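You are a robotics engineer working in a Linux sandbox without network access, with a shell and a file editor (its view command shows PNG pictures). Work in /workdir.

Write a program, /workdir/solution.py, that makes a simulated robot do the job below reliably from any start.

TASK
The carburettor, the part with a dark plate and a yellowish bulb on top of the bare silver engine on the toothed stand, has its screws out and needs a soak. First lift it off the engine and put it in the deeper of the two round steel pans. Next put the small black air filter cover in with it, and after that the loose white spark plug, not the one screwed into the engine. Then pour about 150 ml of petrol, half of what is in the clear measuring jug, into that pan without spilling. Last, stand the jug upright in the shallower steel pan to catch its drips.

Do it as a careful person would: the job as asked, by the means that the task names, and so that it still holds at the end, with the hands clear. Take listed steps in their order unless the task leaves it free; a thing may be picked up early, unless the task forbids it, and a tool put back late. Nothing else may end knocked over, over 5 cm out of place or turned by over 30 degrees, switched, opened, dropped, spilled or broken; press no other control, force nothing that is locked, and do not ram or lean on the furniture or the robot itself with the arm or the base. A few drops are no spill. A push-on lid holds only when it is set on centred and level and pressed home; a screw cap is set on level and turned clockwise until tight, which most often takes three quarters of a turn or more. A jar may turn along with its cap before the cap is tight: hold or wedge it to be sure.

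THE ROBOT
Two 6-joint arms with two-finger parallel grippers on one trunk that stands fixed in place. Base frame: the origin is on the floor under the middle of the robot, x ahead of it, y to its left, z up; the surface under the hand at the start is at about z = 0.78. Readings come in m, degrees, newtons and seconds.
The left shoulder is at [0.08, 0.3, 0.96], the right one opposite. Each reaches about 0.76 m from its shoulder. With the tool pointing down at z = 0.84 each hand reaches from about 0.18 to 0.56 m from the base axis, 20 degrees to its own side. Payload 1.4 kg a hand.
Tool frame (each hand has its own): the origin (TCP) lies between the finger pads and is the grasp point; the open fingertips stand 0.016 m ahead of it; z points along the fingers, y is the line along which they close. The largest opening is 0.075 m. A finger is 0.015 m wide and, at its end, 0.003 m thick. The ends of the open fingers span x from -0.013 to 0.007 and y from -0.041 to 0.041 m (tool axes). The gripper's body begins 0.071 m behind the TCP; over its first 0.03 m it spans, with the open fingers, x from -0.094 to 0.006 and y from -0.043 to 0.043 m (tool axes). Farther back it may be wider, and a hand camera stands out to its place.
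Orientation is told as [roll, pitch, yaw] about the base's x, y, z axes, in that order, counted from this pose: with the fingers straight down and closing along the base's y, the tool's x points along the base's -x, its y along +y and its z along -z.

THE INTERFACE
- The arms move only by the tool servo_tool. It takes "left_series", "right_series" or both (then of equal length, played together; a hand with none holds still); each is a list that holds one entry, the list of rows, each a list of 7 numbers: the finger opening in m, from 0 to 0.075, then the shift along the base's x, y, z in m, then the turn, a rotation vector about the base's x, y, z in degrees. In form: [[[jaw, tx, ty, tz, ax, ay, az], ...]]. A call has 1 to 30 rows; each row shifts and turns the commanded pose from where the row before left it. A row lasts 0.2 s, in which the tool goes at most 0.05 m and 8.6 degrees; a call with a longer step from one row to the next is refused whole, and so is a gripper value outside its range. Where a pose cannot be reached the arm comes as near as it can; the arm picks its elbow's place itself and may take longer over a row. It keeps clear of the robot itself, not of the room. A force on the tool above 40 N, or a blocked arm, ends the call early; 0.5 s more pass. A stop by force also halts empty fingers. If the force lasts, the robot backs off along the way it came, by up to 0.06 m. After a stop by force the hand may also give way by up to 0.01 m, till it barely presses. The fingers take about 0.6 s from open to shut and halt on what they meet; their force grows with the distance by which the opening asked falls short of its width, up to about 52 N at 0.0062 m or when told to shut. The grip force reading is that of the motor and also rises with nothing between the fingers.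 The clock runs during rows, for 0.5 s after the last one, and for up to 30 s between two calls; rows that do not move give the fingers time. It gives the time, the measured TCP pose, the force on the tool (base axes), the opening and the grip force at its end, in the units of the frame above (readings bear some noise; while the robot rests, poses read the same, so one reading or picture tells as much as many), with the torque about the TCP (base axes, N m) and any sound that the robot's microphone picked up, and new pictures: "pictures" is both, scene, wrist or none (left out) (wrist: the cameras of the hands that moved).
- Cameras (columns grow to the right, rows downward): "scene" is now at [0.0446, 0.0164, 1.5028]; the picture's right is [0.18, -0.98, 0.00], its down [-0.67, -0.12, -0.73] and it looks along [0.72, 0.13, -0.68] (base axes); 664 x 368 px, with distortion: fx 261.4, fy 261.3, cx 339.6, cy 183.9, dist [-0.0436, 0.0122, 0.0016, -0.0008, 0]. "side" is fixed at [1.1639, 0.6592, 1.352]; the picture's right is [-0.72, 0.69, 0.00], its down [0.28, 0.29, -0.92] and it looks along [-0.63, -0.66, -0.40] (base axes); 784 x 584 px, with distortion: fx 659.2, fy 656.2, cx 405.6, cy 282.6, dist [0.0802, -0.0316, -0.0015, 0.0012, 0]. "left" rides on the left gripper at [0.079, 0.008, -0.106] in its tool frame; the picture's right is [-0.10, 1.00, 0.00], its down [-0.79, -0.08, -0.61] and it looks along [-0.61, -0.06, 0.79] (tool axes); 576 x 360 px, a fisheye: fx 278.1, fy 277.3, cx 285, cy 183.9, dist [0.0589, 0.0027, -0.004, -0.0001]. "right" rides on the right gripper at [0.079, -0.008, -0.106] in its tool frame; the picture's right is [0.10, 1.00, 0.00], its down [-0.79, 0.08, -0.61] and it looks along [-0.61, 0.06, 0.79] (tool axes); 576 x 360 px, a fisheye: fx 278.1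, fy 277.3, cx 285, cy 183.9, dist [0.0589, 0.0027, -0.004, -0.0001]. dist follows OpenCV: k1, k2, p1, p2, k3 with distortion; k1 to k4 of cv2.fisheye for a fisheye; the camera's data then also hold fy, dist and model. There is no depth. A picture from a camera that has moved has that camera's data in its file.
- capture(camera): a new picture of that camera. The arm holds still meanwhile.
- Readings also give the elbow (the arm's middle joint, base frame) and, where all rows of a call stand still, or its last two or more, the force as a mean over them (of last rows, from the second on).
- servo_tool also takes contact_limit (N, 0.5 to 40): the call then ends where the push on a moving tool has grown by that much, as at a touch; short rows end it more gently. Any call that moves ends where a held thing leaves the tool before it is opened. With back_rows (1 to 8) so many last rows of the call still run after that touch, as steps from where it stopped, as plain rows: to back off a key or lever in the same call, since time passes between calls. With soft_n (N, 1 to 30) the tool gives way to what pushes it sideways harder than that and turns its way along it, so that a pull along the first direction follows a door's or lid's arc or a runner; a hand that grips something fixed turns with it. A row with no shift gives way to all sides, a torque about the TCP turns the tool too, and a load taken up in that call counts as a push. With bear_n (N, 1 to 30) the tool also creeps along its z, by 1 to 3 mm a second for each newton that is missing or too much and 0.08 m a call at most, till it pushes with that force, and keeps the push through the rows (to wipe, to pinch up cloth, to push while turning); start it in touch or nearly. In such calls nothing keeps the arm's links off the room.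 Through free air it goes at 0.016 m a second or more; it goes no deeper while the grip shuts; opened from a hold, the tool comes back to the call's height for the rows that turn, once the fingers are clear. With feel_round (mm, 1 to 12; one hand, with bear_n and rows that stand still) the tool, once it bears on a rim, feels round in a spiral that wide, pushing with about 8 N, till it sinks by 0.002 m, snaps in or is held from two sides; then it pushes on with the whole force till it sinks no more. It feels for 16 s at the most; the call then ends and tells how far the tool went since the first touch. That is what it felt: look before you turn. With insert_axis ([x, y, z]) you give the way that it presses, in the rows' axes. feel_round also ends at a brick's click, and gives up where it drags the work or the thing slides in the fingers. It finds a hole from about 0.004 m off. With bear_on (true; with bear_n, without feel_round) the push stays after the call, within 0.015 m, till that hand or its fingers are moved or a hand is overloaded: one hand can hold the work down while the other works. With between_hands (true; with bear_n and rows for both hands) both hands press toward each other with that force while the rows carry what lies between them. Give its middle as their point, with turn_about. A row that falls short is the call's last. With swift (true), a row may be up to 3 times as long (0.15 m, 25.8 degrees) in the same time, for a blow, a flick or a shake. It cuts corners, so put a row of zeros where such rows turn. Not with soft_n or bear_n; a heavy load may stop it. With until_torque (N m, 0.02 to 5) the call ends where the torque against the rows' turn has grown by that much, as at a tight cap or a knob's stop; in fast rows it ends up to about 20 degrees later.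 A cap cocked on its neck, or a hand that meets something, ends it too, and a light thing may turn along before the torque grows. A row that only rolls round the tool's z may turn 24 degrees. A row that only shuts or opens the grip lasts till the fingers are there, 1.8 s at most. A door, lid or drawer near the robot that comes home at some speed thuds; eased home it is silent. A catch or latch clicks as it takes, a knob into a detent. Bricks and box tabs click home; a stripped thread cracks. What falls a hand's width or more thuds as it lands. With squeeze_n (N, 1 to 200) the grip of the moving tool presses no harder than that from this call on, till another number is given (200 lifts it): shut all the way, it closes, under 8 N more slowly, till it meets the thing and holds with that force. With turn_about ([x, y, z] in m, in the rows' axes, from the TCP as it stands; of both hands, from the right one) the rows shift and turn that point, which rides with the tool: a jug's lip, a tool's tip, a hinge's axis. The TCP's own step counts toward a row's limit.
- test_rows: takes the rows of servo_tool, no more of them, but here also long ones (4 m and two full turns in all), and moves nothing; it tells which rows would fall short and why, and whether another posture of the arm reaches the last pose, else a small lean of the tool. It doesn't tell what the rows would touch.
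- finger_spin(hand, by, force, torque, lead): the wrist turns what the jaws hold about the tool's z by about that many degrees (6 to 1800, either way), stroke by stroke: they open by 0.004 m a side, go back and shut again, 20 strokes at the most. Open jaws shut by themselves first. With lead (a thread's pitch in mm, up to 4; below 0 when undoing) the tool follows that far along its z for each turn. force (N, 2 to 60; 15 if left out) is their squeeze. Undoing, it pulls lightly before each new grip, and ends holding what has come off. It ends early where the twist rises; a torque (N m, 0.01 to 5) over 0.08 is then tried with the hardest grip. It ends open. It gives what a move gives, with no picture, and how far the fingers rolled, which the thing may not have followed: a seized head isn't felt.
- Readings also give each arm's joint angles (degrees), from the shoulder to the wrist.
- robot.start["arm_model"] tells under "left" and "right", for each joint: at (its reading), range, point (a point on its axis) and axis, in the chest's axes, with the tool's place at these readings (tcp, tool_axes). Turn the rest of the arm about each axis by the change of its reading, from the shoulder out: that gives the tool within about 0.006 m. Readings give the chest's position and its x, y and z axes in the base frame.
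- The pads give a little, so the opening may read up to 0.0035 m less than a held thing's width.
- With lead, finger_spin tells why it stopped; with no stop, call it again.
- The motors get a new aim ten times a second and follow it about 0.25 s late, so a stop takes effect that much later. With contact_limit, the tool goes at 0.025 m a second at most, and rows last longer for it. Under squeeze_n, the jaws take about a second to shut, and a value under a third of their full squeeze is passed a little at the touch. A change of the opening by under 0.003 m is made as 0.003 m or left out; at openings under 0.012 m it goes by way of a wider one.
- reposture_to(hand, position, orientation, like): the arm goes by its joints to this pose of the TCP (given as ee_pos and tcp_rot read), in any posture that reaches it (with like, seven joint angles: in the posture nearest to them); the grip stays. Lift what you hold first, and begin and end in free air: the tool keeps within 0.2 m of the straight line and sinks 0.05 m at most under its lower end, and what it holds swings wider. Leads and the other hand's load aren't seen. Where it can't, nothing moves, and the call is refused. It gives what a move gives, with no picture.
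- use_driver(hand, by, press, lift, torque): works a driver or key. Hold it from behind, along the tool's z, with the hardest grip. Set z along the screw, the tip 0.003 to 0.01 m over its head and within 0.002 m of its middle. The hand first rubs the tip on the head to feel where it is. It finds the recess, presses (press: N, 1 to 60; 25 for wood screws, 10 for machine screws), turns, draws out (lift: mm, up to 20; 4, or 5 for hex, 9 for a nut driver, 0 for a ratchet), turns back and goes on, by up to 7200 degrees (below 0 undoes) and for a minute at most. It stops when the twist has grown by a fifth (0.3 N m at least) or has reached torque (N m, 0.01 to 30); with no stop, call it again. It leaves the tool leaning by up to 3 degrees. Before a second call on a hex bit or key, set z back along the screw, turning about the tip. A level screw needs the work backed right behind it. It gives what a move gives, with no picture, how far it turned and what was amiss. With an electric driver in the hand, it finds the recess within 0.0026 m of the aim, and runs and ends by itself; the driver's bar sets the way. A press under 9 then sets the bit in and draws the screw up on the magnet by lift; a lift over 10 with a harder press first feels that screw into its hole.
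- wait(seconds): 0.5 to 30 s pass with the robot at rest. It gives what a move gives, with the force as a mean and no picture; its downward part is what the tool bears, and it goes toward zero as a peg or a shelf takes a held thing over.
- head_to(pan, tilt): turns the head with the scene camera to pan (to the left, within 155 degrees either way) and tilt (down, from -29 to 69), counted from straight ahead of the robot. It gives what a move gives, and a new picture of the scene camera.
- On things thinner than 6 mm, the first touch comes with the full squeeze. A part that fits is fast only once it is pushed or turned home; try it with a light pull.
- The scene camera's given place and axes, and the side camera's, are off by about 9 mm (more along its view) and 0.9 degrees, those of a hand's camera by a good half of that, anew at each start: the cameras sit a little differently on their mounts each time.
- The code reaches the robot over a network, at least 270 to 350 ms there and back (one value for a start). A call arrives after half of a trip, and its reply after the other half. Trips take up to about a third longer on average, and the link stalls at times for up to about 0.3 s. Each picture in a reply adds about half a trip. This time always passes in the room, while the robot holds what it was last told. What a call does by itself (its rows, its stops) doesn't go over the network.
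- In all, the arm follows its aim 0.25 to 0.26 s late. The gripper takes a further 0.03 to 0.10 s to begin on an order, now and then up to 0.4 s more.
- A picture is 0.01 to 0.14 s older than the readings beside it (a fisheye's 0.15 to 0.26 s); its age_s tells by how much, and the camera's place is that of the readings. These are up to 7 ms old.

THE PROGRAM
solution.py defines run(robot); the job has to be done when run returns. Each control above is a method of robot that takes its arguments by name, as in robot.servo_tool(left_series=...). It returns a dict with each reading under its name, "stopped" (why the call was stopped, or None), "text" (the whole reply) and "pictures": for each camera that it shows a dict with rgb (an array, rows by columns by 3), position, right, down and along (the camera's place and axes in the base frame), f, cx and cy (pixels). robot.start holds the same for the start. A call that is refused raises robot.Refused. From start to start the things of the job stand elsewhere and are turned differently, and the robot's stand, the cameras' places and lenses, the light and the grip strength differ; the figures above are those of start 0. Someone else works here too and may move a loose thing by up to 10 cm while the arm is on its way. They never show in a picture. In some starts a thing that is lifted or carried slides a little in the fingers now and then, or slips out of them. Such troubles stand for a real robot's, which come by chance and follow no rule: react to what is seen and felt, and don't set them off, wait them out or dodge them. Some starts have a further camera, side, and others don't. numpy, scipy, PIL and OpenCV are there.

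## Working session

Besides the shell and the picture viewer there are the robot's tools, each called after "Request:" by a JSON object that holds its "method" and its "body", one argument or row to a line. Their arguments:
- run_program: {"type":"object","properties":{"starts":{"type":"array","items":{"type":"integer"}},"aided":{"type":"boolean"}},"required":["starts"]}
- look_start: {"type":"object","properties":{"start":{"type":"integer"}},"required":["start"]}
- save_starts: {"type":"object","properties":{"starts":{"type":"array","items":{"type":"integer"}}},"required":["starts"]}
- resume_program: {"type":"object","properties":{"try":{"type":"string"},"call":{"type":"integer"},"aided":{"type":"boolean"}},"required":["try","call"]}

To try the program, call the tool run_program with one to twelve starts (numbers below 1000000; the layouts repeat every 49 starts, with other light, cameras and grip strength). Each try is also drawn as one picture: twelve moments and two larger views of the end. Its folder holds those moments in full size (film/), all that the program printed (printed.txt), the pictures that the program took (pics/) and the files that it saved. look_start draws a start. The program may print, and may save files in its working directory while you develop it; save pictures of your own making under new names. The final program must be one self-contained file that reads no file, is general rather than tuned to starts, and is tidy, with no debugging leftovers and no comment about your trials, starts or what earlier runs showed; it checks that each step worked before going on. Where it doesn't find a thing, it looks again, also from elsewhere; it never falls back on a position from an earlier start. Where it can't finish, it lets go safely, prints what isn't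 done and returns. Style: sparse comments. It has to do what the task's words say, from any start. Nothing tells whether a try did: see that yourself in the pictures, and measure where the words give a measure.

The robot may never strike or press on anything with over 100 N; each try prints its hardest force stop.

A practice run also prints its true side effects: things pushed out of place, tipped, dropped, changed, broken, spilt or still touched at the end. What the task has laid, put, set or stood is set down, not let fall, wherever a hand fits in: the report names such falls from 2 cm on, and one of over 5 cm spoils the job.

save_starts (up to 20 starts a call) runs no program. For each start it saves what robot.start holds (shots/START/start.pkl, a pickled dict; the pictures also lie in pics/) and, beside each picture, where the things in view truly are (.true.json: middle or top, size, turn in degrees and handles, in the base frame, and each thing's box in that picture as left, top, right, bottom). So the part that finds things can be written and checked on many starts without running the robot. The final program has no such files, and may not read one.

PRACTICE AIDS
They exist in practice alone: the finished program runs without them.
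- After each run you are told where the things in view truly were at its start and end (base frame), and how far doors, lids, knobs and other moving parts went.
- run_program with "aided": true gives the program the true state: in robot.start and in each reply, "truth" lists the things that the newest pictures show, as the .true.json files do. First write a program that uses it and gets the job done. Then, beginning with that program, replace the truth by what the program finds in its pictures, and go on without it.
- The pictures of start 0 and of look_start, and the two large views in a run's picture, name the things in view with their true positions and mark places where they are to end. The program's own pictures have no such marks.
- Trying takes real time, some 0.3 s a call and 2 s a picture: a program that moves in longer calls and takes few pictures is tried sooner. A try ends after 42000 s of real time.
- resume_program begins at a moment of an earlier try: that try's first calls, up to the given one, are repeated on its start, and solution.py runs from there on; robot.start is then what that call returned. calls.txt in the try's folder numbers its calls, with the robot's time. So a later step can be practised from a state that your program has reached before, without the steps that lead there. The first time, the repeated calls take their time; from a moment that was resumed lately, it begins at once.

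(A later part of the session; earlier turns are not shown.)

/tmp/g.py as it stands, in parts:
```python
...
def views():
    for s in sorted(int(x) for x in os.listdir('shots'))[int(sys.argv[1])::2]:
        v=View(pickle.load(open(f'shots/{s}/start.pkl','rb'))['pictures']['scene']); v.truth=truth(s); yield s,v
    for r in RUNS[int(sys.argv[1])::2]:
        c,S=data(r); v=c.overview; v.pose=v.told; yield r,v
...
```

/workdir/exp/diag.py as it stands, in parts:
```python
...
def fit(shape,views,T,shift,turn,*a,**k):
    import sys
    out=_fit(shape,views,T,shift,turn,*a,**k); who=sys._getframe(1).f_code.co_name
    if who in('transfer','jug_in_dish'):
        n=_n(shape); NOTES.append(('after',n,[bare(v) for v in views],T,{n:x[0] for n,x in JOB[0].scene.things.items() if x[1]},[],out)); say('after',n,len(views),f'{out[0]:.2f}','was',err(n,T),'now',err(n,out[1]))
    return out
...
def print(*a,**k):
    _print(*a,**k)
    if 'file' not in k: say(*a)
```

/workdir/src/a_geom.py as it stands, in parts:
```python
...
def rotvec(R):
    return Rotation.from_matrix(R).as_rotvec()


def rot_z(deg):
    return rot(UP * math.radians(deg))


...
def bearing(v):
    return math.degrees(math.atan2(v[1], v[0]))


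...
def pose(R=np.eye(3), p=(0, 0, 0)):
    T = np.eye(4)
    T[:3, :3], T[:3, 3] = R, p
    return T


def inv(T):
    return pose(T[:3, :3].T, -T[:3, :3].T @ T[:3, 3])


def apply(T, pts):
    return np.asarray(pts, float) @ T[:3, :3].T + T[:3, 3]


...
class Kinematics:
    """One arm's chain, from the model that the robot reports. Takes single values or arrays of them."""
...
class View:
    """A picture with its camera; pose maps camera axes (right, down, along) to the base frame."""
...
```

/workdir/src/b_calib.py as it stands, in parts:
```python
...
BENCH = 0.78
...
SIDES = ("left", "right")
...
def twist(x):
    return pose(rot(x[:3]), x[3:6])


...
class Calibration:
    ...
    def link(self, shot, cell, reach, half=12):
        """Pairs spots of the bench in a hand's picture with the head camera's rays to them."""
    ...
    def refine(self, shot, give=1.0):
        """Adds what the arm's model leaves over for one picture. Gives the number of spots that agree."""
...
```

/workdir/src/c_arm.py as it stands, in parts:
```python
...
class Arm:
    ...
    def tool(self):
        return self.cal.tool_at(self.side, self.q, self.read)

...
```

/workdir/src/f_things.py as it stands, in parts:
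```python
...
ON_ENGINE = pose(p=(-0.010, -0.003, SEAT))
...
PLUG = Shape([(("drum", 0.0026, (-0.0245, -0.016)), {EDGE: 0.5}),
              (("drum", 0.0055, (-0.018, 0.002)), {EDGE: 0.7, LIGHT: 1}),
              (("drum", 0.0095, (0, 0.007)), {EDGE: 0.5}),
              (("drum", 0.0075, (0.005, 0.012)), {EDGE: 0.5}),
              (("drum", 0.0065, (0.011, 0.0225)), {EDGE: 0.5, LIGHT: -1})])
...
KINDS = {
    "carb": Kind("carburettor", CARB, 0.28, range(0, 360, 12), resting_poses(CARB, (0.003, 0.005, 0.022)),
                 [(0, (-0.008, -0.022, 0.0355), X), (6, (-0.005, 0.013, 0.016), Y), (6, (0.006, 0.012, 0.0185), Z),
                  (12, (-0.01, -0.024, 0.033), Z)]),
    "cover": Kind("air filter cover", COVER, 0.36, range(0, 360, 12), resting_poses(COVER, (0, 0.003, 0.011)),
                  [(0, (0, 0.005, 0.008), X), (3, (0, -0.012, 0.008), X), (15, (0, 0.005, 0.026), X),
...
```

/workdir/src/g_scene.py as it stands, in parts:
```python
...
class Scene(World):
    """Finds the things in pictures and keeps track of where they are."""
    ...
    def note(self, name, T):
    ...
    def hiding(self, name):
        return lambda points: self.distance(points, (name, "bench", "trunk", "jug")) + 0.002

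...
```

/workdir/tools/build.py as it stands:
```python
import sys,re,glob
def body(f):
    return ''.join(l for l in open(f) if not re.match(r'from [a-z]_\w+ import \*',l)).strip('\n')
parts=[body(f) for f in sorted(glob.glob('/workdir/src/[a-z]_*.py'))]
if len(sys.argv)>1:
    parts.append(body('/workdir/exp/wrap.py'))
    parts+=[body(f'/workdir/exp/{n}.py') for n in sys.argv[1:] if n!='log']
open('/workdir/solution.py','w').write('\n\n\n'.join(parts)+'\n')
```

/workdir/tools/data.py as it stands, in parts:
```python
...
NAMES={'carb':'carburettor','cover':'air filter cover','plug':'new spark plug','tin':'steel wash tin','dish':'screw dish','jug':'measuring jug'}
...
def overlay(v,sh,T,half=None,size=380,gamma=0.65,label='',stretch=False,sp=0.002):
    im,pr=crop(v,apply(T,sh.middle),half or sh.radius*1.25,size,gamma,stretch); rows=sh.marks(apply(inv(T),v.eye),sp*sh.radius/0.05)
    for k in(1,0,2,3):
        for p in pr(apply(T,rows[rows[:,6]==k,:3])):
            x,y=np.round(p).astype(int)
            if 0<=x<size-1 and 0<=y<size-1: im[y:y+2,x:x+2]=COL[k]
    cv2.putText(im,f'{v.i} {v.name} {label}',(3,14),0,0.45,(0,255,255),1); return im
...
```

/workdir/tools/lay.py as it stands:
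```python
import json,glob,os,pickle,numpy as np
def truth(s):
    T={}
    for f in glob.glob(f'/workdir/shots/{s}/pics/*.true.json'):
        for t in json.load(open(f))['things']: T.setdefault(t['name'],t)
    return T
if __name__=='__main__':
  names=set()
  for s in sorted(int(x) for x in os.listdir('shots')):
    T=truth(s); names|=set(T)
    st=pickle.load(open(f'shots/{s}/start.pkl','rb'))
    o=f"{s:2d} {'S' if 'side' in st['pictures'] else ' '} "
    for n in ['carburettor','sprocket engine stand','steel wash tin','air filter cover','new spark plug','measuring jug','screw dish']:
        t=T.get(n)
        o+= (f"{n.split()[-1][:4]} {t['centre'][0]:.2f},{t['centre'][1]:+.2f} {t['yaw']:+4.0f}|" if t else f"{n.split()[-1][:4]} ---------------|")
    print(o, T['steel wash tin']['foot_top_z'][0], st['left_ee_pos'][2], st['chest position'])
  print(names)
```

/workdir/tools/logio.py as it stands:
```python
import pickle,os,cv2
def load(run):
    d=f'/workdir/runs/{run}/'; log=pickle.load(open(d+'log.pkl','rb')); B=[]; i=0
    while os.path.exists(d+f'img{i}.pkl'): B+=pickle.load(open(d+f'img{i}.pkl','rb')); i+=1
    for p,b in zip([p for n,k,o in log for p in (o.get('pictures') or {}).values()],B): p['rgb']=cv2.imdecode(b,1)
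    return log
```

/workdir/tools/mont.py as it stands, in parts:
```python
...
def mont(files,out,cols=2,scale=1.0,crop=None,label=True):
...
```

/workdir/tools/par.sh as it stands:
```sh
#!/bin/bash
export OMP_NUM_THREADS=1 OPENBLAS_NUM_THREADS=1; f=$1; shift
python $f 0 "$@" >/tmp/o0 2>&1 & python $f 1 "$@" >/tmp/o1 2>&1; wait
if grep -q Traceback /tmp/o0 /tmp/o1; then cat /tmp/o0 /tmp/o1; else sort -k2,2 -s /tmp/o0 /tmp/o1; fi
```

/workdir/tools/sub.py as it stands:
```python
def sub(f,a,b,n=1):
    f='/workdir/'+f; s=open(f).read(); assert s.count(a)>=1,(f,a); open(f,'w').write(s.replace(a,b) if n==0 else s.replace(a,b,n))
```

```bash
cd /workdir; for s in 2 5 9; do echo == $s; cat runs/017_start$s/diag.txt | cut -c1-170; done
```

```text
== 2
[48] identify tin 4 0.40 err -0,-1,1 yaw 0 tilt 1/0 guess err -2,-2,-1 yaw 0 tilt 0/0 2s
[58] identify carb 4 0.25 err -5,2,1 yaw -0 tilt 0/0 guess err -2,2,1 yaw -3 tilt 0/0 3s
[66] identify carb 4 0.10 err -116,-761,-2 yaw 42 tilt 0/0 guess err -86,-792,1 yaw -155 tilt 0/0 3s
[73] identify carb 4 0.10 err -118,-791,-0 yaw -62 tilt 0/0 guess err -135,-756,1 yaw 109 tilt 0/0 3s
[79] track carb False was err -5,2,1 yaw -0 tilt 0/0 now err -2,-3,0 yaw 0 tilt 1/0 3s
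[86] track carb False was err -2,-3,0 yaw 0 tilt 1/0 now err 0,-4,-0 yaw -1 tilt 1/0 3s
[94] in_hand carb was err -1,-1,-0 yaw -0 tilt 3/2 now err 1,-4,1 yaw -2 tilt 2/2 w 0.0583 1s
[100] in_hand carb was err -4,-4,7 yaw -1 tilt 0/1 now err -7,-5,9 yaw -5 tilt 4/1 w 0.0583 1s
[101] track tin False was err -0,-1,1 yaw 0 tilt 1/0 now err -3,-8,4 yaw 0 tilt 1/0 3s
[107] in_hand carb was err -5,-6,7 yaw -5 tilt 0/4 now err -3,-5,6 yaw -2 tilt 3/4 w 0.0583 1s
[108] track tin False was err -3,-8,4 yaw 0 tilt 1/0 now err -0,-2,5 yaw 0 tilt 2/0 3s
[113] release carb [-11.  10.  24.]
[118] after carb 2 0.44 was err -4,-6,8 yaw -1 tilt 0/0 now err -4,1,2 yaw 1 tilt 2/0
[129] identify cover 4 0.56 err 1,0,0 yaw -1 tilt 0/0 guess err 2,2,0 yaw 7 tilt 0/0 3s
[136] track cover False was err 1,0,0 yaw -1 tilt 0/0 now err 2,2,-0 yaw -0 tilt 0/0 2s
[143] track cover False was err 2,2,-0 yaw -0 tilt 0/0 now err 2,0,-1 yaw -0 tilt 1/0 2s
[151] in_hand cover was err 2,2,-0 yaw -0 tilt 2/1 now err 2,2,1 yaw 0 tilt 3/1 w 0.0597 0s
[159] in_hand cover was err 2,2,6 yaw -0 tilt 0/2 now err 1,2,6 yaw -0 tilt 0/2 w 0.0595 0s
[160] track tin False was err -0,-2,5 yaw 0 tilt 2/0 now err -0,-1,5 yaw 0 tilt 2/0 4s
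[166] release cover [-14.  14.  54.]
[171] after cover 2 0.33 was err 1,2,6 yaw -0 tilt 0/0 now err -0,1,6 yaw -1 tilt 5/0
[182] identify plug 4 0.40 err -0,-3,0 yaw -2 tilt 90/90 guess err -2,-4,0 yaw -15 tilt 90/90 2s
[187] track plug False was err -0,-3,0 yaw -2 tilt 90/90 now err -1,-4,-0 yaw 0 tilt 90/90 1s
[191] track plug False was err -1,-4,-0 yaw 0 tilt 90/90 now err -0,-5,-1 yaw 0 tilt 90/90 2s
[200] in_hand plug was err 0,-5,-1 yaw -81 tilt 90/90 now err 0,-8,-1 yaw -79 tilt 92/90 w 0.0201 0s
[209] in_hand plug was err 11,0,2 yaw 124 tilt 101/83 now err 10,0,2 yaw 124 tilt 101/83 w 0.0201 0s
[210] track tin False was err -0,-1,5 yaw 0 tilt 2/0 now err 1,0,5 yaw 0 tilt 2/0 3s
[215] release plug [ 35. -28.  23.]
[220] after plug 2 0.28 was err 5,-1,7 yaw 137 tilt 102/59 now err 0,10,16 yaw 136 tilt 148/59
[231] identify dish 4 0.34 err 2,-1,-0 yaw 0 tilt 1/0 guess err 2,-4,-1 yaw 0 tilt 0/0 1s
[241] identify tin 4 0.45 err 1,-3,-1 yaw 0 tilt 1/0 guess err -1,-1,-1 yaw 0 tilt 0/0 2s
[250] identify jug 4 0.29 err -1,-5,1 yaw -1 tilt 1/0 guess err 1,-6,0 yaw -5 tilt 0/0 5s
[255] track jug False was err -1,-5,1 yaw -1 tilt 1/0 now err -2,-8,0 yaw -1 tilt 0/0 3s
[260] track jug False was err -2,-8,0 yaw -1 tilt 0/0 now err -1,-6,0 yaw -1 tilt 1/0 3s
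[270] in_hand jug was err -3,-6,2 yaw -3 tilt 3/2 now err -0,-6,1 yaw -2 tilt 2/2 w 0.0095 1s
[273] track tin False was err 1,-3,-1 yaw 0 tilt 1/0 now err 1,-3,-1 yaw 0 tilt 1/0 1s
[282] in_hand jug was err 2,-5,1 yaw -2 tilt 40/41 now err 2,-4,1 yaw -2 tilt 41/41 w 0.0095 3s
[282] petrol 0.44 288.0 {'tilt': 41}
[288] track tin False was err 1,-3,-1 yaw 0 tilt 1/0 now err 3,-1,-2 yaw 0 tilt 1/0 3s
[288] in_hand jug was err 2,-4,2 yaw -3 tilt 50/51 now err 2,-4,1 yaw -0 tilt 51/51 w 0.0095 1s
[301] in_hand jug was err 2,-5,-1 yaw -1 tilt 26/26 now err 3,-5,0 yaw -2 tilt 25/26 w 0.0095 3s
[301] petrol 0.45 292.0 {'tilt': 26}
[307] in_hand jug was err 0,-2,3 yaw -1 tilt 1/3 now err -2,-4,2 yaw -1 tilt 2/3 w 0.0095 1s
[308] track dish False was err 2,-1,-0 yaw 0 tilt 1/0 now err 10,-0,2 yaw 0 tilt 1/0 3s
[312] release jug [ -1. -20.  88.]
[320] after jug 3 0.27 was err -7,-1,4 yaw -6 tilt 0/0 now err 2,-6,-1 yaw -1 tilt 2/0
[320] Done; poured about 146 of 288 ml.
[320] cpu 225 real 1324
== 5
[48] identify tin 4 0.19 err 62,-48,-0 yaw 0 tilt 0/0 guess err 60,-48,-1 yaw 0 tilt 0/0 2s
[54] identify tin 4 0.11 err 225,-128,-1 yaw 0 tilt 1/0 guess err 224,-128,-1 yaw 0 tilt 0/0 1s
[63] identify tin 4 0.09 err 30,228,-0 yaw 0 tilt 0/0 guess err 32,228,-1 yaw 0 tilt 0/0 1s
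[74] identify tin 4 0.49 err 1,2,0 yaw 0 tilt 1/0 guess err 0,0,-1 yaw 0 tilt 0/0 2s
[84] identify carb 4 0.29 err -2,3,1 yaw -0 tilt 0/0 guess err -2,1,1 yaw -3 tilt 0/0 3s
[90] track carb False was err -2,3,1 yaw -0 tilt 0/0 now err -1,1,-2 yaw -1 tilt 1/0 2s
[94] track carb False was err -1,1,-2 yaw -1 tilt 1/0 now err 2,-2,-3 yaw -1 tilt 1/0 2s
[100] in_hand carb was err 0,1,-3 yaw -2 tilt 2/2 now err 4,-2,-1 yaw -1 tilt 1/2 w 0.0589 1s
[105] in_hand carb was err -0,-2,5 yaw -1 tilt 0/2 now err -1,-5,5 yaw -2 tilt 0/2 w 0.0589 1s
[106] track tin False was err 1,2,0 yaw 0 tilt 1/0 now err 2,0,3 yaw 0 tilt 1/0 4s
[113] release carb [-10.   4.  28.]
[118] after carb 2 0.44 was err -0,-7,10 yaw -3 tilt 1/0 now err -1,3,0 yaw 1 tilt 2/0
[128] identify cover 4 0.58 err 2,1,0 yaw 0 tilt 0/0 guess err 3,2,0 yaw -8 tilt 0/0 2s
[135] track cover False was err 2,1,0 yaw 0 tilt 0/0 now err 4,2,-0 yaw 1 tilt 0/0 2s
[142] track cover False was err 4,2,-0 yaw 1 tilt 0/0 now err 4,1,-2 yaw -0 tilt 0/0 2s
[151] in_hand cover was err 5,2,-1 yaw -1 tilt 1/1 now err 5,2,-2 yaw -0 tilt 2/1 w 0.0564 1s
[160] in_hand cover was err 6,4,4 yaw 0 tilt 0/3 now err 6,3,4 yaw -0 tilt 1/3 w 0.0564 1s
[161] track tin False was err 2,0,3 yaw 0 tilt 1/0 now err 3,3,3 yaw 0 tilt 1/0 2s
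[167] release cover [-11.  12.  56.]
[172] after cover 2 0.36 was err 3,0,6 yaw -1 tilt 0/0 now err 2,2,2 yaw -1 tilt 2/0
[183] identify plug 4 0.44 err 2,-1,0 yaw -2 tilt 90/90 guess err 0,-4,0 yaw 0 tilt 90/90 3s
[189] track plug False was err 2,-1,0 yaw -2 tilt 90/90 now err 2,-4,-1 yaw -1 tilt 90/90 1s
[193] track plug False was err 2,-4,-1 yaw -1 tilt 90/90 now err 4,-3,-1 yaw 1 tilt 90/90 2s
[200] in_hand plug was err 4,-4,-1 yaw -77 tilt 90/90 now err 4,-8,-3 yaw -78 tilt 91/90 w 0.02 0s
[209] in_hand plug was err 12,-1,1 yaw 83 tilt 90/93 now err 15,-0,3 yaw 77 tilt 97/93 w 0.02 0s
[210] track tin False was err 3,3,3 yaw 0 tilt 1/0 now err 2,0,2 yaw 0 tilt 1/0 3s
[214] Trouble: something is in the way over the deep pan
[217] identify tin 1 0.38 err 225,-133,-0 yaw 0 tilt 1/0 guess err 225,-133,-1 yaw 0 tilt 0/0 0s
[217] Trouble: no way to reach into the deep pan
[220] identify tin 1 0.43 err 1,1,-0 yaw 0 tilt 0/0 guess err 1,-1,-1 yaw 0 tilt 0/0 0s
[225] in_hand plug was err 0,-7,-1 yaw -151 tilt 90/57 now err -4,-8,1 yaw -156 tilt 97/57 w 0.02 0s
[226] track tin False was err 1,1,-0 yaw 0 tilt 0/0 now err 6,3,3 yaw 0 tilt 0/0 3s
[229] in_hand plug was err -3,-8,2 yaw -150 tilt 90/65 now err 5,2,1 yaw -145 tilt 108/65 w 0.02 0s
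[230] track tin False was err 6,3,3 yaw 0 tilt 0/0 now err 7,3,3 yaw 0 tilt 1/0 3s
[235] in_hand plug was err 2,-1,1 yaw 164 tilt 115/48 now err 10,-10,2 yaw 171 tilt 132/48 w 0.02 0s
[236] track tin False was err 7,3,3 yaw 0 tilt 1/0 now err 2,-1,3 yaw 0 tilt 1/0 2s
[242] in_hand plug was err 15,-5,2 yaw 123 tilt 126/50 now err 11,-7,-3 yaw 134 tilt 134/50 w 0.02 0s
[243] track tin False was err 2,-1,3 yaw 0 tilt 1/0 now err 3,2,3 yaw 0 tilt 1/0 3s
[247] in_hand plug was err 11,-7,-1 yaw 138 tilt 128/55 now err 20,-10,-4 yaw 156 tilt 88/55 w 0.02 0s
[248] track tin False was err 3,2,3 yaw 0 tilt 1/0 now err 2,-0,3 yaw 0 tilt 1/0 2s
[248] Trouble: things keep shifting
[251] identify tin 1 0.32 err 224,-134,-0 yaw 0 tilt 1/0 guess err 225,-133,-1 yaw 0 tilt 0/0 0s
[251] Trouble: no way to reach into the deep pan
[254] identify tin 1 0.42 err 0,1,-0 yaw 0 tilt 0/0 guess err 1,3,-1 yaw 0 tilt 0/0 0s
[260] in_hand plug was err -5,-11,-10 yaw -159 tilt 101/41 now err -11,-17,-17 yaw -146 tilt 144/41 w 0.02 0s
[261] track tin False was err 0,1,-0 yaw 0 tilt 0/0 now err 4,1,3 yaw 0 tilt 0/0 4s
[267] in_hand plug was err -6,-23,-11 yaw -137 tilt 128/57 now err -5,-23,-11 yaw -137 tilt 128/57 w 0.02 0s
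[268] track tin False was err 4,1,3 yaw 0 tilt 0/0 now err 5,3,2 yaw 0 tilt 1/0 2s
[276] release plug [ 44. -18.  30.]
[281] after plug 2 0.23 was err -1,-30,19 yaw -136 tilt 128/90 now err 10,-15,2 yaw -85 tilt 114/90
[292] identify plug 4 0.10 err -176,960,-4 yaw -160 tilt 90/90 guess err -180,962,-4 yaw -177 tilt 90/90 5s
[301] identify plug 4 0.21 err -61,28,-4 yaw 155 tilt 90/90 guess err -50,31,-4 yaw 3 tilt 90/90 5s
[307] identify plug 4 0.26 err -76,32,37 yaw -1 tilt 90/90 guess err -85,36,62 yaw 3 tilt 90/90 7s
[317] identify dish 4 0.37 err -0,1,-0 yaw 0 tilt 1/0 guess err 3,-1,-1 yaw 0 tilt 0/0 1s
[327] identify tin 4 0.11 err 220,-134,-1 yaw 0 tilt 0/0 guess err 225,-133,-1 yaw 0 tilt 0/0 2s
[333] identify tin 4 0.48 err 1,-0,-1 yaw 0 tilt 1/0 guess err 1,-1,-1 yaw 0 tilt 0/0 1s
[342] identify jug 4 0.26 err -1,-1,2 yaw -0 tilt 1/0 guess err -31,17,0 yaw 163 tilt 0/0 5s
[347] track jug False was err -1,-1,2 yaw -0 tilt 1/0 now err -1,1,3 yaw 1 tilt 1/0 3s
[354] track jug False was err -1,1,3 yaw 1 tilt 1/0 now err -2,1,4 yaw 0 tilt 2/0 2s
[370] release jug [-278. -201.   83.]
[379] identify jug 4 0.29 err 0,-2,1 yaw 2 tilt 1/0 guess err -1,-3,0 yaw 3 tilt 0/0 4s
[384] track jug False was err 0,-2,1 yaw 2 tilt 1/0 now err -3,-2,2 yaw 1 tilt 1/0 3s
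[391] track jug False was err -3,-2,2 yaw 1 tilt 1/0 now err -1,-2,3 yaw -1 tilt 1/0 3s
[400] in_hand jug was err -2,-0,4 yaw -3 tilt 3/3 now err -1,-2,4 yaw -3 tilt 3/3 w 0.0097 1s
[403] track tin False was err 1,-0,-1 yaw 0 tilt 1/0 now err 1,-0,-1 yaw 0 tilt 1/0 2s
[412] in_hand jug was err 0,-2,4 yaw -4 tilt 40/41 now err 1,-1,4 yaw -5 tilt 38/41 w 0.0097 3s
[412] petrol 0.46 288.0 {'tilt': 41}
[419] track tin False was err 1,-0,-1 yaw 0 tilt 1/0 now err 1,-0,-1 yaw 0 tilt 1/0 3s
[419] in_hand jug was err 0,-2,4 yaw -6 tilt 50/53 now err 0,-3,3 yaw -2 tilt 51/53 w 0.0097 1s
[433] in_hand jug was err -0,-4,1 yaw -1 tilt 25/27 now err 0,-4,2 yaw -2 tilt 26/27 w 0.0097 3s
[433] petrol 0.50 304.0 {'tilt': 27}
[439] in_hand jug was err 0,-1,2 yaw -2 tilt 0/2 now err -1,-2,1 yaw -2 tilt 1/2 w 0.0097 1s
[440] track dish False was err -0,1,-0 yaw 0 tilt 1/0 now err 10,5,2 yaw 0 tilt 0/0 2s
[445] release jug [  6. -18.  90.]
[454] after jug 3 0.26 was err -4,-2,5 yaw -5 tilt 0/0 now err -1,-1,4 yaw -1 tilt 0/0
[454] Done; poured about 134 of 288 ml.
[454] cpu 355 real 1906
== 9
[48] identify tin 4 0.46 err 3,-0,0 yaw 0 tilt 1/0 guess err 0,2,-1 yaw 0 tilt 0/0 2s
[58] identify carb 4 0.21 err -4,1,0 yaw 0 tilt 1/0 guess err -3,2,1 yaw -3 tilt 0/0 2s
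[66] identify carb 4 0.09 err -114,-759,0 yaw 41 tilt 0/0 guess err -91,-785,1 yaw -155 tilt 0/0 3s
[73] identify carb 4 0.10 err -36,-37,5 yaw -172 tilt 0/0 guess err -46,-49,1 yaw 117 tilt 0/0 4s
[79] track carb False was err -4,1,0 yaw 0 tilt 1/0 now err -1,-1,-1 yaw 1 tilt 1/0 3s
[83] track carb False was err -1,-1,-1 yaw 1 tilt 1/0 now err 1,-4,-2 yaw 0 tilt 1/0 3s
[90] in_hand carb was err -2,0,-3 yaw -2 tilt 3/1 now err 1,-3,-1 yaw -2 tilt 1/1 w 0.0588 1s
[97] in_hand carb was err -1,-2,6 yaw -0 tilt 0/3 now err -1,-4,6 yaw -2 tilt 2/3 w 0.0588 1s
[98] track tin False was err 3,-0,0 yaw 0 tilt 1/0 now err 2,-2,3 yaw 0 tilt 1/0 3s
[104] release carb [-10.   1.  33.]
[109] after carb 2 0.43 was err -0,-6,15 yaw 0 tilt 1/0 now err -2,3,3 yaw 2 tilt 2/0
[119] identify cover 4 0.61 err -1,1,1 yaw 0 tilt 0/0 guess err -2,2,0 yaw 9 tilt 0/0 3s
[124] track cover False was err -1,1,1 yaw 0 tilt 0/0 now err 1,1,1 yaw 1 tilt 0/0 2s
[128] track cover True was err -15,91,1 yaw 1 tilt 0/0 now err 1,1,1 yaw -1 tilt 0/0 1s
[128] Trouble: the air filter cover has been moved
[138] identify cover 4 0.59 err -1,1,1 yaw -0 tilt 0/0 guess err -2,4,0 yaw 9 tilt 0/0 3s
[143] track cover False was err -1,1,1 yaw -0 tilt 0/0 now err 0,1,-0 yaw 1 tilt 0/0 2s
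[147] track cover False was err 0,1,-0 yaw 1 tilt 0/0 now err 2,-1,-1 yaw 0 tilt 0/0 2s
[156] in_hand cover was err 3,-2,-1 yaw 0 tilt 2/1 now err 2,-1,-0 yaw -0 tilt 3/1 w 0.0549 1s
[164] in_hand cover was err 3,-1,4 yaw 0 tilt 0/3 now err 3,-0,4 yaw 0 tilt 1/3 w 0.0549 1s
[165] track tin False was err 2,-2,3 yaw 0 tilt 1/0 now err 1,-2,3 yaw 0 tilt 1/0 2s
[171] release cover [-14.   8.  60.]
[176] after cover 2 0.29 was err 9,-4,12 yaw -2 tilt 1/16 now err 4,1,3 yaw -1 tilt 7/16
[187] identify plug 4 0.43 err -0,-3,0 yaw -1 tilt 90/90 guess err -2,-4,0 yaw -15 tilt 90/90 2s
[193] track plug False was err -0,-3,0 yaw -1 tilt 90/90 now err -1,-6,-0 yaw -0 tilt 90/90 2s
[197] track plug False was err -1,-6,-0 yaw -0 tilt 90/90 now err -0,-7,-0 yaw -0 tilt 90/90 1s
[204] in_hand plug was err -0,-7,-1 yaw 86 tilt 90/90 now err -0,-12,-3 yaw 85 tilt 91/90 w 0.0199 0s
[213] in_hand plug was err 9,-12,4 yaw 40 tilt 79/102 now err 8,-8,9 yaw 37 tilt 91/102 w 0.0199 0s
[214] track tin False was err 1,-2,3 yaw 0 tilt 1/0 now err 4,-2,3 yaw 0 tilt 1/0 2s
[218] in_hand plug was err 8,-6,7 yaw -8 tilt 90/104 now err 25,-34,-1 yaw -4 tilt 117/104 w 0.0199 0s
[219] track tin False was err 4,-2,3 yaw 0 tilt 1/0 now err 4,-0,2 yaw 0 tilt 1/0 2s
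[225] in_hand plug was err -21,-33,-1 yaw -49 tilt 114/100 now err -20,-33,-1 yaw -47 tilt 113/100 w 0.0199 0s
[226] track tin False was err 4,-0,2 yaw 0 tilt 1/0 now err 2,-1,2 yaw 0 tilt 1/0 3s
[231] release plug [ 39. -38.  23.]
[236] after plug 2 0.17 was err -12,-42,13 yaw -101 tilt 114/103 now err -22,-42,10 yaw -103 tilt 88/103
[247] identify plug 4 0.16 err -165,1018,-3 yaw 88 tilt 90/103 guess err -173,988,-3 yaw -76 tilt 90/103 7s
[255] identify plug 4 0.23 err -20,20,31 yaw 131 tilt 90/103 guess err -20,5,38 yaw -106 tilt 90/103 7s
[264] identify plug 4 0.11 err -258,293,-3 yaw -162 tilt 90/103 guess err -273,279,-3 yaw -106 tilt 90/103 5s
[274] identify plug 4 0.32 err 2,-4,5 yaw -86 tilt 90/103 guess err -11,-33,7 yaw 74 tilt 90/103 8s
[280] identify plug 4 0.38 err -82,-25,3 yaw -14 tilt 118/103 guess err -69,-53,-3 yaw -166 tilt 90/103 7s
[290] identify dish 4 0.35 err 1,1,-0 yaw 0 tilt 0/0 guess err 2,2,-1 yaw 0 tilt 0/0 1s
[301] identify tin 4 0.09 err 72,256,-0 yaw 0 tilt 0/0 guess err 72,254,-1 yaw 0 tilt 0/0 1s
[308] identify tin 4 0.09 err 249,-121,-1 yaw 0 tilt 0/0 guess err 268,-114,-1 yaw 0 tilt 0/0 2s
[315] identify tin 4 0.44 err 2,-1,-1 yaw 0 tilt 1/0 guess err 0,2,-1 yaw 0 tilt 0/0 2s
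[325] identify jug 4 0.27 err 2,0,1 yaw -1 tilt 0/0 guess err 4,0,0 yaw 4 tilt 0/0 4s
[331] track jug False was err 2,0,1 yaw -1 tilt 0/0 now err 2,3,1 yaw -4 tilt 0/0 2s
[338] track jug False was err 2,3,1 yaw -4 tilt 0/0 now err 2,2,3 yaw -3 tilt 0/0 3s
[351] release jug [-211. -151.   78.]
[360] identify jug 4 0.29 err 1,-1,1 yaw 2 tilt 0/0 guess err 0,1,0 yaw 1 tilt 0/0 4s
[366] track jug False was err 1,-1,1 yaw 2 tilt 0/0 now err 0,2,-1 yaw -1 tilt 0/0 3s
[370] track jug False was err 0,2,-1 yaw -1 tilt 0/0 now err 0,-1,-2 yaw -1 tilt 0/0 3s
[380] in_hand jug was err 1,1,-1 yaw -3 tilt 5/6 now err 6,-2,1 yaw -3 tilt 6/6 w 0.0098 1s
[384] track tin False was err 2,-1,-1 yaw 0 tilt 1/0 now err 2,-1,-1 yaw 0 tilt 1/0 1s
[393] in_hand jug was err 1,4,3 yaw -3 tilt 40/40 now err 3,1,1 yaw -2 tilt 42/40 w 0.0095 3s
[393] petrol 0.26 308.0 {'tilt': 40}
[398] track tin False was err 2,-1,-1 yaw 0 tilt 1/0 now err 2,-1,-1 yaw 0 tilt 1/0 3s
[398] in_hand jug was err 2,-1,2 yaw -3 tilt 50/49 now err 2,-1,1 yaw -4 tilt 51/49 w 0.0095 1s
[413] in_hand jug was err 2,-1,1 yaw -2 tilt 26/24 now err 2,-1,1 yaw -1 tilt 25/24 w 0.0095 3s
[413] petrol 0.41 280.0 {'tilt': 24}
[418] in_hand jug was err 2,3,8 yaw -0 tilt 1/3 now err 2,3,5 yaw -1 tilt 1/3 w 0.0095 1s
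[419] track dish False was err 1,1,-0 yaw 0 tilt 0/0 now err 9,4,2 yaw 0 tilt 0/0 3s
[425] release jug [  1. -19.  88.]
[434] after jug 3 0.25 was err 0,-1,4 yaw -7 tilt 0/0 now err -0,-1,2 yaw 1 tilt 1/0
[434] Done; poured about 178 of 308 ml.
[434] cpu 322 real 1733
```

View /workdir/runs/017_start5/film.png

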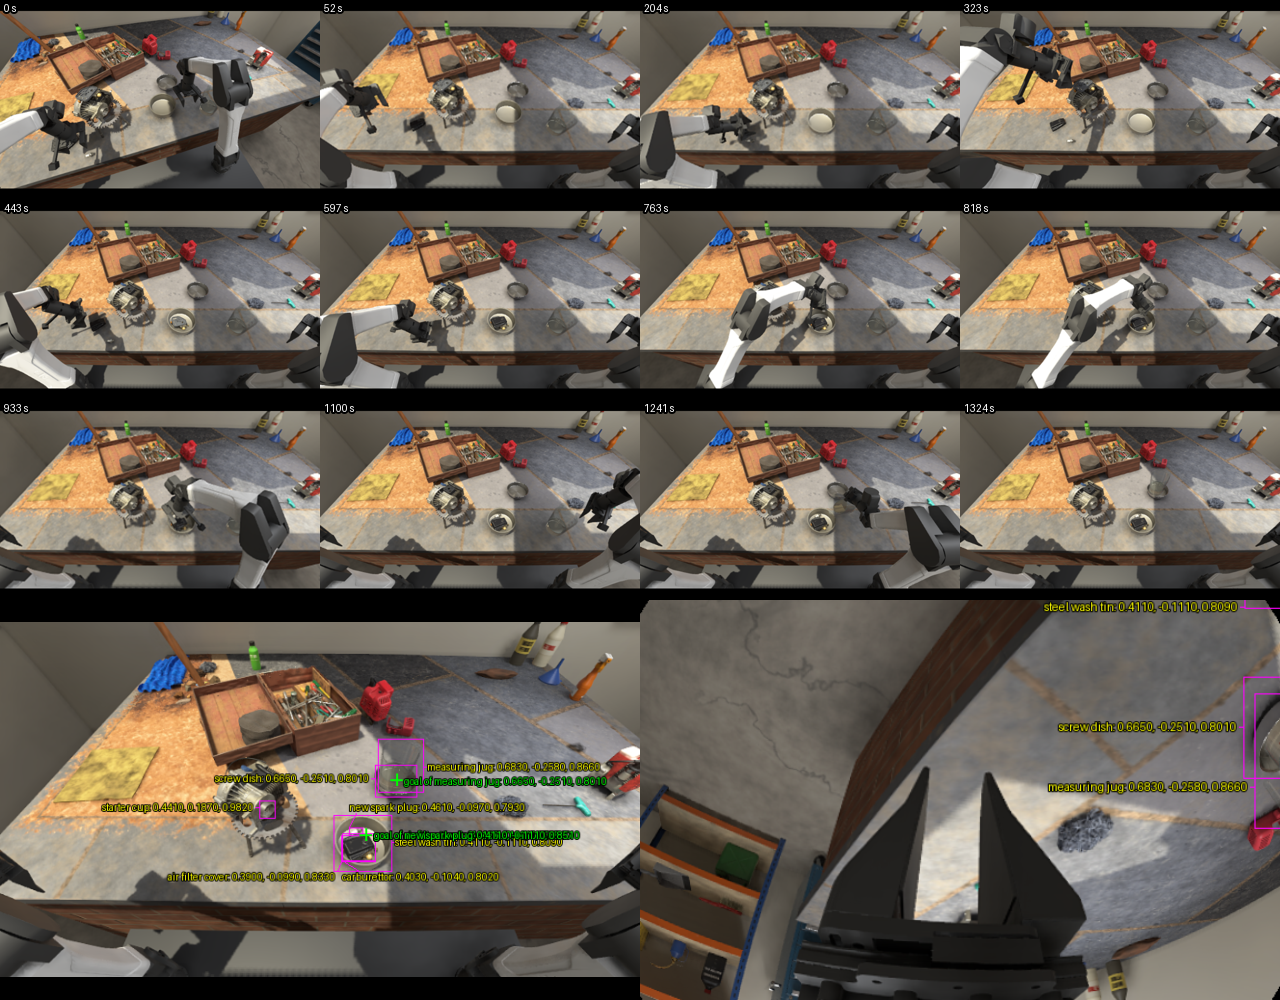

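```bash
cd /workdir; cat > tools/notes.py <<'E'
from data import *
from g_scene import *
import g_scene
cv2.setNumThreads(1)
Note=namedtuple('Note','what name views T things before out')
def notes(run):
    log=logio.load(run); out=[]
    for w,n,V,T,pre,bef,o in pickle.load(open(f'/workdir/runs/{run}/notes.pkl','rb')):
        vs=[]
        for d in V:
            v=object.__new__(Shot if 'side' in d else View); v.__dict__.update(d); v.rgb=list(log[v.i][2]['pictures'].values())[0]['rgb']; v.links=None; v.name=w; vs.append(v)
        out.append(Note(w,n,vs,T,pre,bef,o))
    head=next(v for N in out for v in N.views if not v.fisheye)
    ov=View(next(o for n,k,o in log if n=='head_to')['pictures']['scene'])
    st=log[0][2]; c=Frozen({h:Kinematics(st['arm_model'][h],pose(np.array(st['chest axes']).T,st['chest position'])) for h in SIDES},ov)
    D=inv(head.told)@head.pose; c.head=np.r_[rotvec(D[:3,:3]),D[:3,3]]; c.log=log
    return c,out
class Frozen(Calibration):
    def place(s,v):
        if not isinstance(v,Shot): return super().place(v)
        if not hasattr(v,'base'): v.base=v.tool@inv(twist(v.own)); v.mnt=inv(v.tool)@v.pose
        v.tool=v.base@twist(v.own); v.pose=v.tool@v.mnt; return v
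def scene_of(N):
    sc=Scene(None)
    sc.note('carb',N.things['engine']@ON_ENGINE); sc.before={n:None for n in N.before}; sc.things.pop('carb')
    for n,T in N.things.items():
        if n in KINDS: sc.things[n]=(T,KINDS[n].shape.solids)
    return sc
CEN={'carb':(0,0,0.0185),'cover':(0,0,0.0133),'plug':(0,0,0),'tin':(0,0,0.0285),'dish':(0,0,0.0205),'jug':(0.0155,0,0.072)}
def err(n,T,v): return ((apply(T,CEN[n])-v.truth[NAMES[n]]['centre'])*1e3).round().astype(int)
def runs(p): return sorted(os.path.basename(d) for d in glob.glob(f'/workdir/runs/{p}_start*'))
E
cat > /tmp/a.py <<'E'
import sys; sys.path.insert(0,'/workdir/tools')
from notes import *
for r in runs('017'):
    c,NN=notes(r); print(r)
    for k,N in enumerate(NN):
        if N.what=='track' and N.out[0] is False:
            v=N.views[0]; c.place(v); t=time.time(); c.link(v,0.002,0.016); g=c.refine(v,4.0); t=time.time()-t; sc=scene_of(N)
            T0=pose(rot_z(bearing(N.things[N.name][:3,0])),np.r_[N.things[N.name][:2,3],BENCH]) if N.name not in('carb','plug') else N.things[N.name]
            s,T=fit(KINDS[N.name].shape,[v],T0,(0.004,0.004,0.0005),(0.3,0.3,3),blocked=sc.hiding(N.name))
            o=f'  {v.i} {N.name} good {g} {t:.1f}s d {((v.tool-v.base)[:3,3]*1e3).round().astype(int)} {np.degrees(v.own[:3]).round(1)} old {err(N.name,N.out[1],v)} new {err(N.name,T,v)} {s:.2f}'
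            if NN[k-1].what=='in_hand' and NN[k-1].views[0].i==v.i and NN[k-1].name!='plug': M=NN[k-1]; o+=f' held {M.name} {err(M.name,v.base@M.T,v)} -> {err(M.name,v.tool@M.T,v)}'
            if NN[k-1].name!='plug' or N.name=='plug': print(o)
E
python /tmp/a.py; cat tools/mont.py
```

```text
017_start2
  78 carb good 14 0.5s d [0 0 0] [0. 0. 0.] old [-2 -3  0] new [-3 -2  1] 0.39
  85 carb good 27 0.4s d [ 1  0 -2] [-0.4 -0.1  0.3] old [ 0 -4  0] new [-1 -3 -1] 0.46
  100 tin good 52 0.4s d [ 0  2 -3] [-0.1  0.9  0.3] old [-3 -8  4] new [-4 -5  0] 0.43 held carb [-4 -4  7] -> [-4 -1  4]
  107 tin good 86 0.4s d [ 0 -1 -5] [-0.4  0.9  0.6] old [ 0 -2  5] new [ 1 -1  0] 0.63 held carb [-5 -6  7] -> [-5 -6  2]
  135 cover good 127 0.5s d [ 0 -2  0] [-0.  -0.   0.3] old [2 2 0] new [2 0 0] 0.52
  142 cover good 116 0.3s d [0 0 1] [-0.2 -0.1  0.1] old [ 2  0 -1] new [2 0 0] 0.53
  159 tin good 103 0.4s d [ 0 -2 -4] [-0.7  0.9  0.5] old [ 0 -1  5] new [ 0 -1  0] 0.70 held cover [2 2 6] -> [1 0 2]
  186 plug good 82 0.4s d [-1 -2  0] [-0.2  0.3  0.3] old [-1 -4  0] new [-1 -5  0] 0.36
  190 plug good 28 0.3s d [-1 -1 -1] [-0.1  0.2  0.1] old [ 0 -5 -1] new [ 0 -4  0] 0.37
  254 jug good 22 0.2s d [-1 -1 -1] [ 0.1 -0.5  0.4] old [-2 -8  0] new [-2 -9  0] 0.48
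  259 jug good 0 0.1s d [0 0 0] [0. 0. 0.] old [-1 -6  0] new [-1 -6  0] 0.44
  272 tin good 30 0.2s d [ 0 -2  1] [0.2 0.2 0.3] old [ 1 -3 -1] new [ 2 -3 -1] 0.00
  287 tin good 0 0.1s d [0 0 0] [0. 0. 0.] old [ 3 -1 -2] new [ 4 -4 -1] 0.29
  307 dish good 36 0.2s d [ 1 -2 -2] [0.1 0.5 0.1] old [10  0  2] new [ 3 -4  1] 0.27 held jug [ 0 -2  3] -> [ 1 -4  1]
017_start5
  89 carb good 16 0.5s d [0 1 1] [-0.1 -0.2  0.6] old [-1  1 -2] new [-1  2  0] 0.37
  93 carb good 27 0.3s d [-1  1  2] [-0.3 -0.2  0.5] old [ 2 -2 -3] new [ 2 -3 -2] 0.49
  105 tin good 52 0.3s d [-1  2 -2] [-0.4  0.5  0.6] old [2 0 3] new [2 2 0] 0.50 held carb [ 0 -2  5] -> [-1  0  3]
  134 cover good 126 0.3s d [-2 -2  0] [-0.3 -0.   0.6] old [4 2 0] new [2 1 0] 0.48
  141 cover good 74 0.2s d [-3 -2  1] [-0.4 -0.1  0.6] old [ 4  1 -2] new [2 0 0] 0.51
  160 tin good 110 0.3s d [-4 -3 -3] [-0.7  0.7  0.7] old [3 3 3] new [1 2 0] 0.60 held cover [6 4 4] -> [2 1 1]
  188 plug good 77 0.3s d [-3 -2  0] [-0.7  0.6  0.5] old [ 2 -4 -1] new [ 0 -4  0] 0.33
  192 plug good 36 0.2s d [-2 -1  0] [-0.3  0.3  0.5] old [ 4 -3 -1] new [ 3 -3 -1] 0.35
  346 jug good 110 0.4s d [-2 -4  0] [-0.9  0.2  0.4] old [-1  1  3] new [ 1 -1  1] 0.30
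  353 jug good 109 0.5s d [-2 -3 -1] [-0.8  0.3  0.3] old [-2  1  4] new [1 0 1] 0.28
  383 jug good 26 0.2s d [-2 -4 -3] [-0.  -0.6  0.6] old [-3 -2  2] new [-3 -6  1] 0.47
  390 jug good 0 0.1s d [0 0 0] [0. 0. 0.] old [-1 -2  3] new [-1 -2  2] 0.41
  402 tin good 0 0.1s d [0 0 0] [0. 0. 0.] old [ 1  0 -1] new [ 1  0 -1] 0.00
  418 tin good 14 0.1s d [0 0 0] [0. 0. 0.] old [ 1  0 -1] new [-1  2  0] 0.15
  439 dish good 34 0.1s d [-1 -3 -2] [0.7 0.4 0.3] old [10  5  2] new [7 1 0] 0.22 held jug [ 0 -1  2] -> [ 1 -3  0]
017_start9
  78 carb good 17 0.4s d [0 0 0] [-0.2 -0.2  0.5] old [-1 -1 -1] new [-1  1  0] 0.35
  82 carb good 19 0.3s d [ 1  0 -2] [-0.3 -0.3  0.3] old [ 1 -4 -2] new [-1 -1 -2] 0.43
  97 tin good 66 0.3s d [-2  2 -2] [-0.7  1.   0.6] old [ 2 -2  3] new [1 1 0] 0.56 held carb [-1 -2  6] -> [-3  1  3]
  123 cover good 132 0.4s d [-1  0 -2] [ 0.1 -0.7  0.5] old [1 1 1] new [-1  1  0] 0.45
  142 cover good 128 0.4s d [-1  0  0] [-0.1 -0.3  0.4] old [0 1 0] new [-1  1  0] 0.49
  146 cover good 60 0.2s d [-2  1  0] [-0.2 -0.5  0.2] old [ 2 -1 -1] new [0 1 0] 0.50
  164 tin good 64 0.3s d [ 1  0 -1] [-0.1  0.7  0.2] old [ 1 -2  3] new [ 3 -1  1] 0.67 held cover [ 3 -1  4] -> [ 4 -1  3]
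  192 plug good 86 0.3s d [-1 -1 -1] [-0.4  0.1  0.4] old [-1 -6  0] new [-1 -5  0] 0.34
  196 plug good 33 0.3s d [ 0  1 -2] [-0.2 -0.   0.3] old [ 0 -7  0] new [ 0 -4  0] 0.36
  330 jug good 132 0.5s d [0 0 2] [-0.1  0.1  0.4] old [2 3 1] new [ 4 -1  1] 0.27
  337 jug good 133 0.5s d [0 1 1] [-0.2  0.1  0.3] old [2 2 3] new [4 1 1] 0.23
  365 jug good 36 0.1s d [-3 -1  1] [-0.1  0.   0. ] old [ 0  2 -1] new [-2  1  0] 0.50
  369 jug good 17 0.1s d [-1  1  1] [ 0. -0. -0.] old [ 0 -1 -2] new [0 0 0] 0.45
  383 tin good 15 0.1s d [-1  0  0] [0.1 0.4 0.1] old [ 2 -1 -1] new [ 2 -1 -1] 0.00
  397 tin good 0 0.1s d [0 0 0] [0. 0. 0.] old [ 2 -1 -1] new [ 4 -4 -1] 0.19
  418 dish good 42 0.1s d [-1 -3 -2] [0.5 0.5 0.2] old [9 4 2] new [9 2 0] 0.23 held jug [2 3 8] -> [1 0 6]
import sys,cv2,numpy as np
def mont(files,out,cols=2,scale=1.0,crop=None,label=True):
    ims=[]
    for f in files:
        im=cv2.imread(f) if isinstance(f,str) else f
        if crop: im=im[crop[1]:crop[3],crop[0]:crop[2]]
        im=cv2.resize(im,None,fx=scale,fy=scale,interpolation=cv2.INTER_CUBIC if scale>1 else cv2.INTER_AREA)
        if label and isinstance(f,str): cv2.putText(im,'/'.join(f.split('/')[-3:]).replace('pics/',''),(3,12),0,0.42,(0,255,255),1)
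        ims.append(im)
    h=max(i.shape[0] for i in ims); w=max(i.shape[1] for i in ims)
    rows=(len(ims)+cols-1)//cols
    M=np.zeros((h*rows,w*cols,3),np.uint8)
    for k,i in enumerate(ims):
        M[(k//cols)*h:(k//cols)*h+i.shape[0],(k%cols)*w:(k%cols)*w+i.shape[1]]=i
    cv2.imwrite(out,M)
if __name__=='__main__':
    import argparse
    p=argparse.ArgumentParser(); p.add_argument('files',nargs='+'); p.add_argument('-o',default='/workdir/v/m.png'); p.add_argument('-c',type=int,default=2); p.add_argument('-s',type=float,default=1); p.add_argument('--crop',type=int,nargs=4)
    a=p.parse_args(); mont(a.files,a.o,a.c,a.s,a.crop)
```

```bash
cd /workdir; cat > /tmp/a.py <<'E'
import sys; sys.path.insert(0,'/workdir/tools')
from notes import *
ims=[]
for r in runs('017'):
    c,NN=notes(r); P=[N for N in NN if N.name=='plug']
    tr=[N for N in P if N.what=='track'][-1]; v=tr.views[0]; print(v.truth['new spark plug'])
    ims.append(overlay(v,PLUG,tr.out[1],0.04,300))
    for N in [N for N in P if N.what=='in_hand'][:2]:
        v=N.views[0]; ims.append(overlay(v,PLUG,v.tool@N.T,0.04,300,label='was'))
    N=[N for N in P if N.what=='after'][0]
    ims.append(overlay(N.views[0],PLUG,N.T,0.07,300,label='was'))
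mont(ims,'v/m.png',4)
E
python /tmp/a.py
```

```text
{'name': 'new spark plug', 'centre': [0.35, 0.284, 0.789], 'size': [0.019, 0.022, 0.047], 'yaw': -90.0, 'tilt': 90, 'foot_top_z': [0.78, 0.799]}
{'name': 'new spark plug', 'centre': [0.3, 0.284, 0.789], 'size': [0.019, 0.022, 0.047], 'yaw': -90.0, 'tilt': 90, 'foot_top_z': [0.78, 0.799]}
{'name': 'new spark plug', 'centre': [0.35, 0.284, 0.789], 'size': [0.019, 0.022, 0.047], 'yaw': -90.0, 'tilt': 90, 'foot_top_z': [0.78, 0.799]}
```

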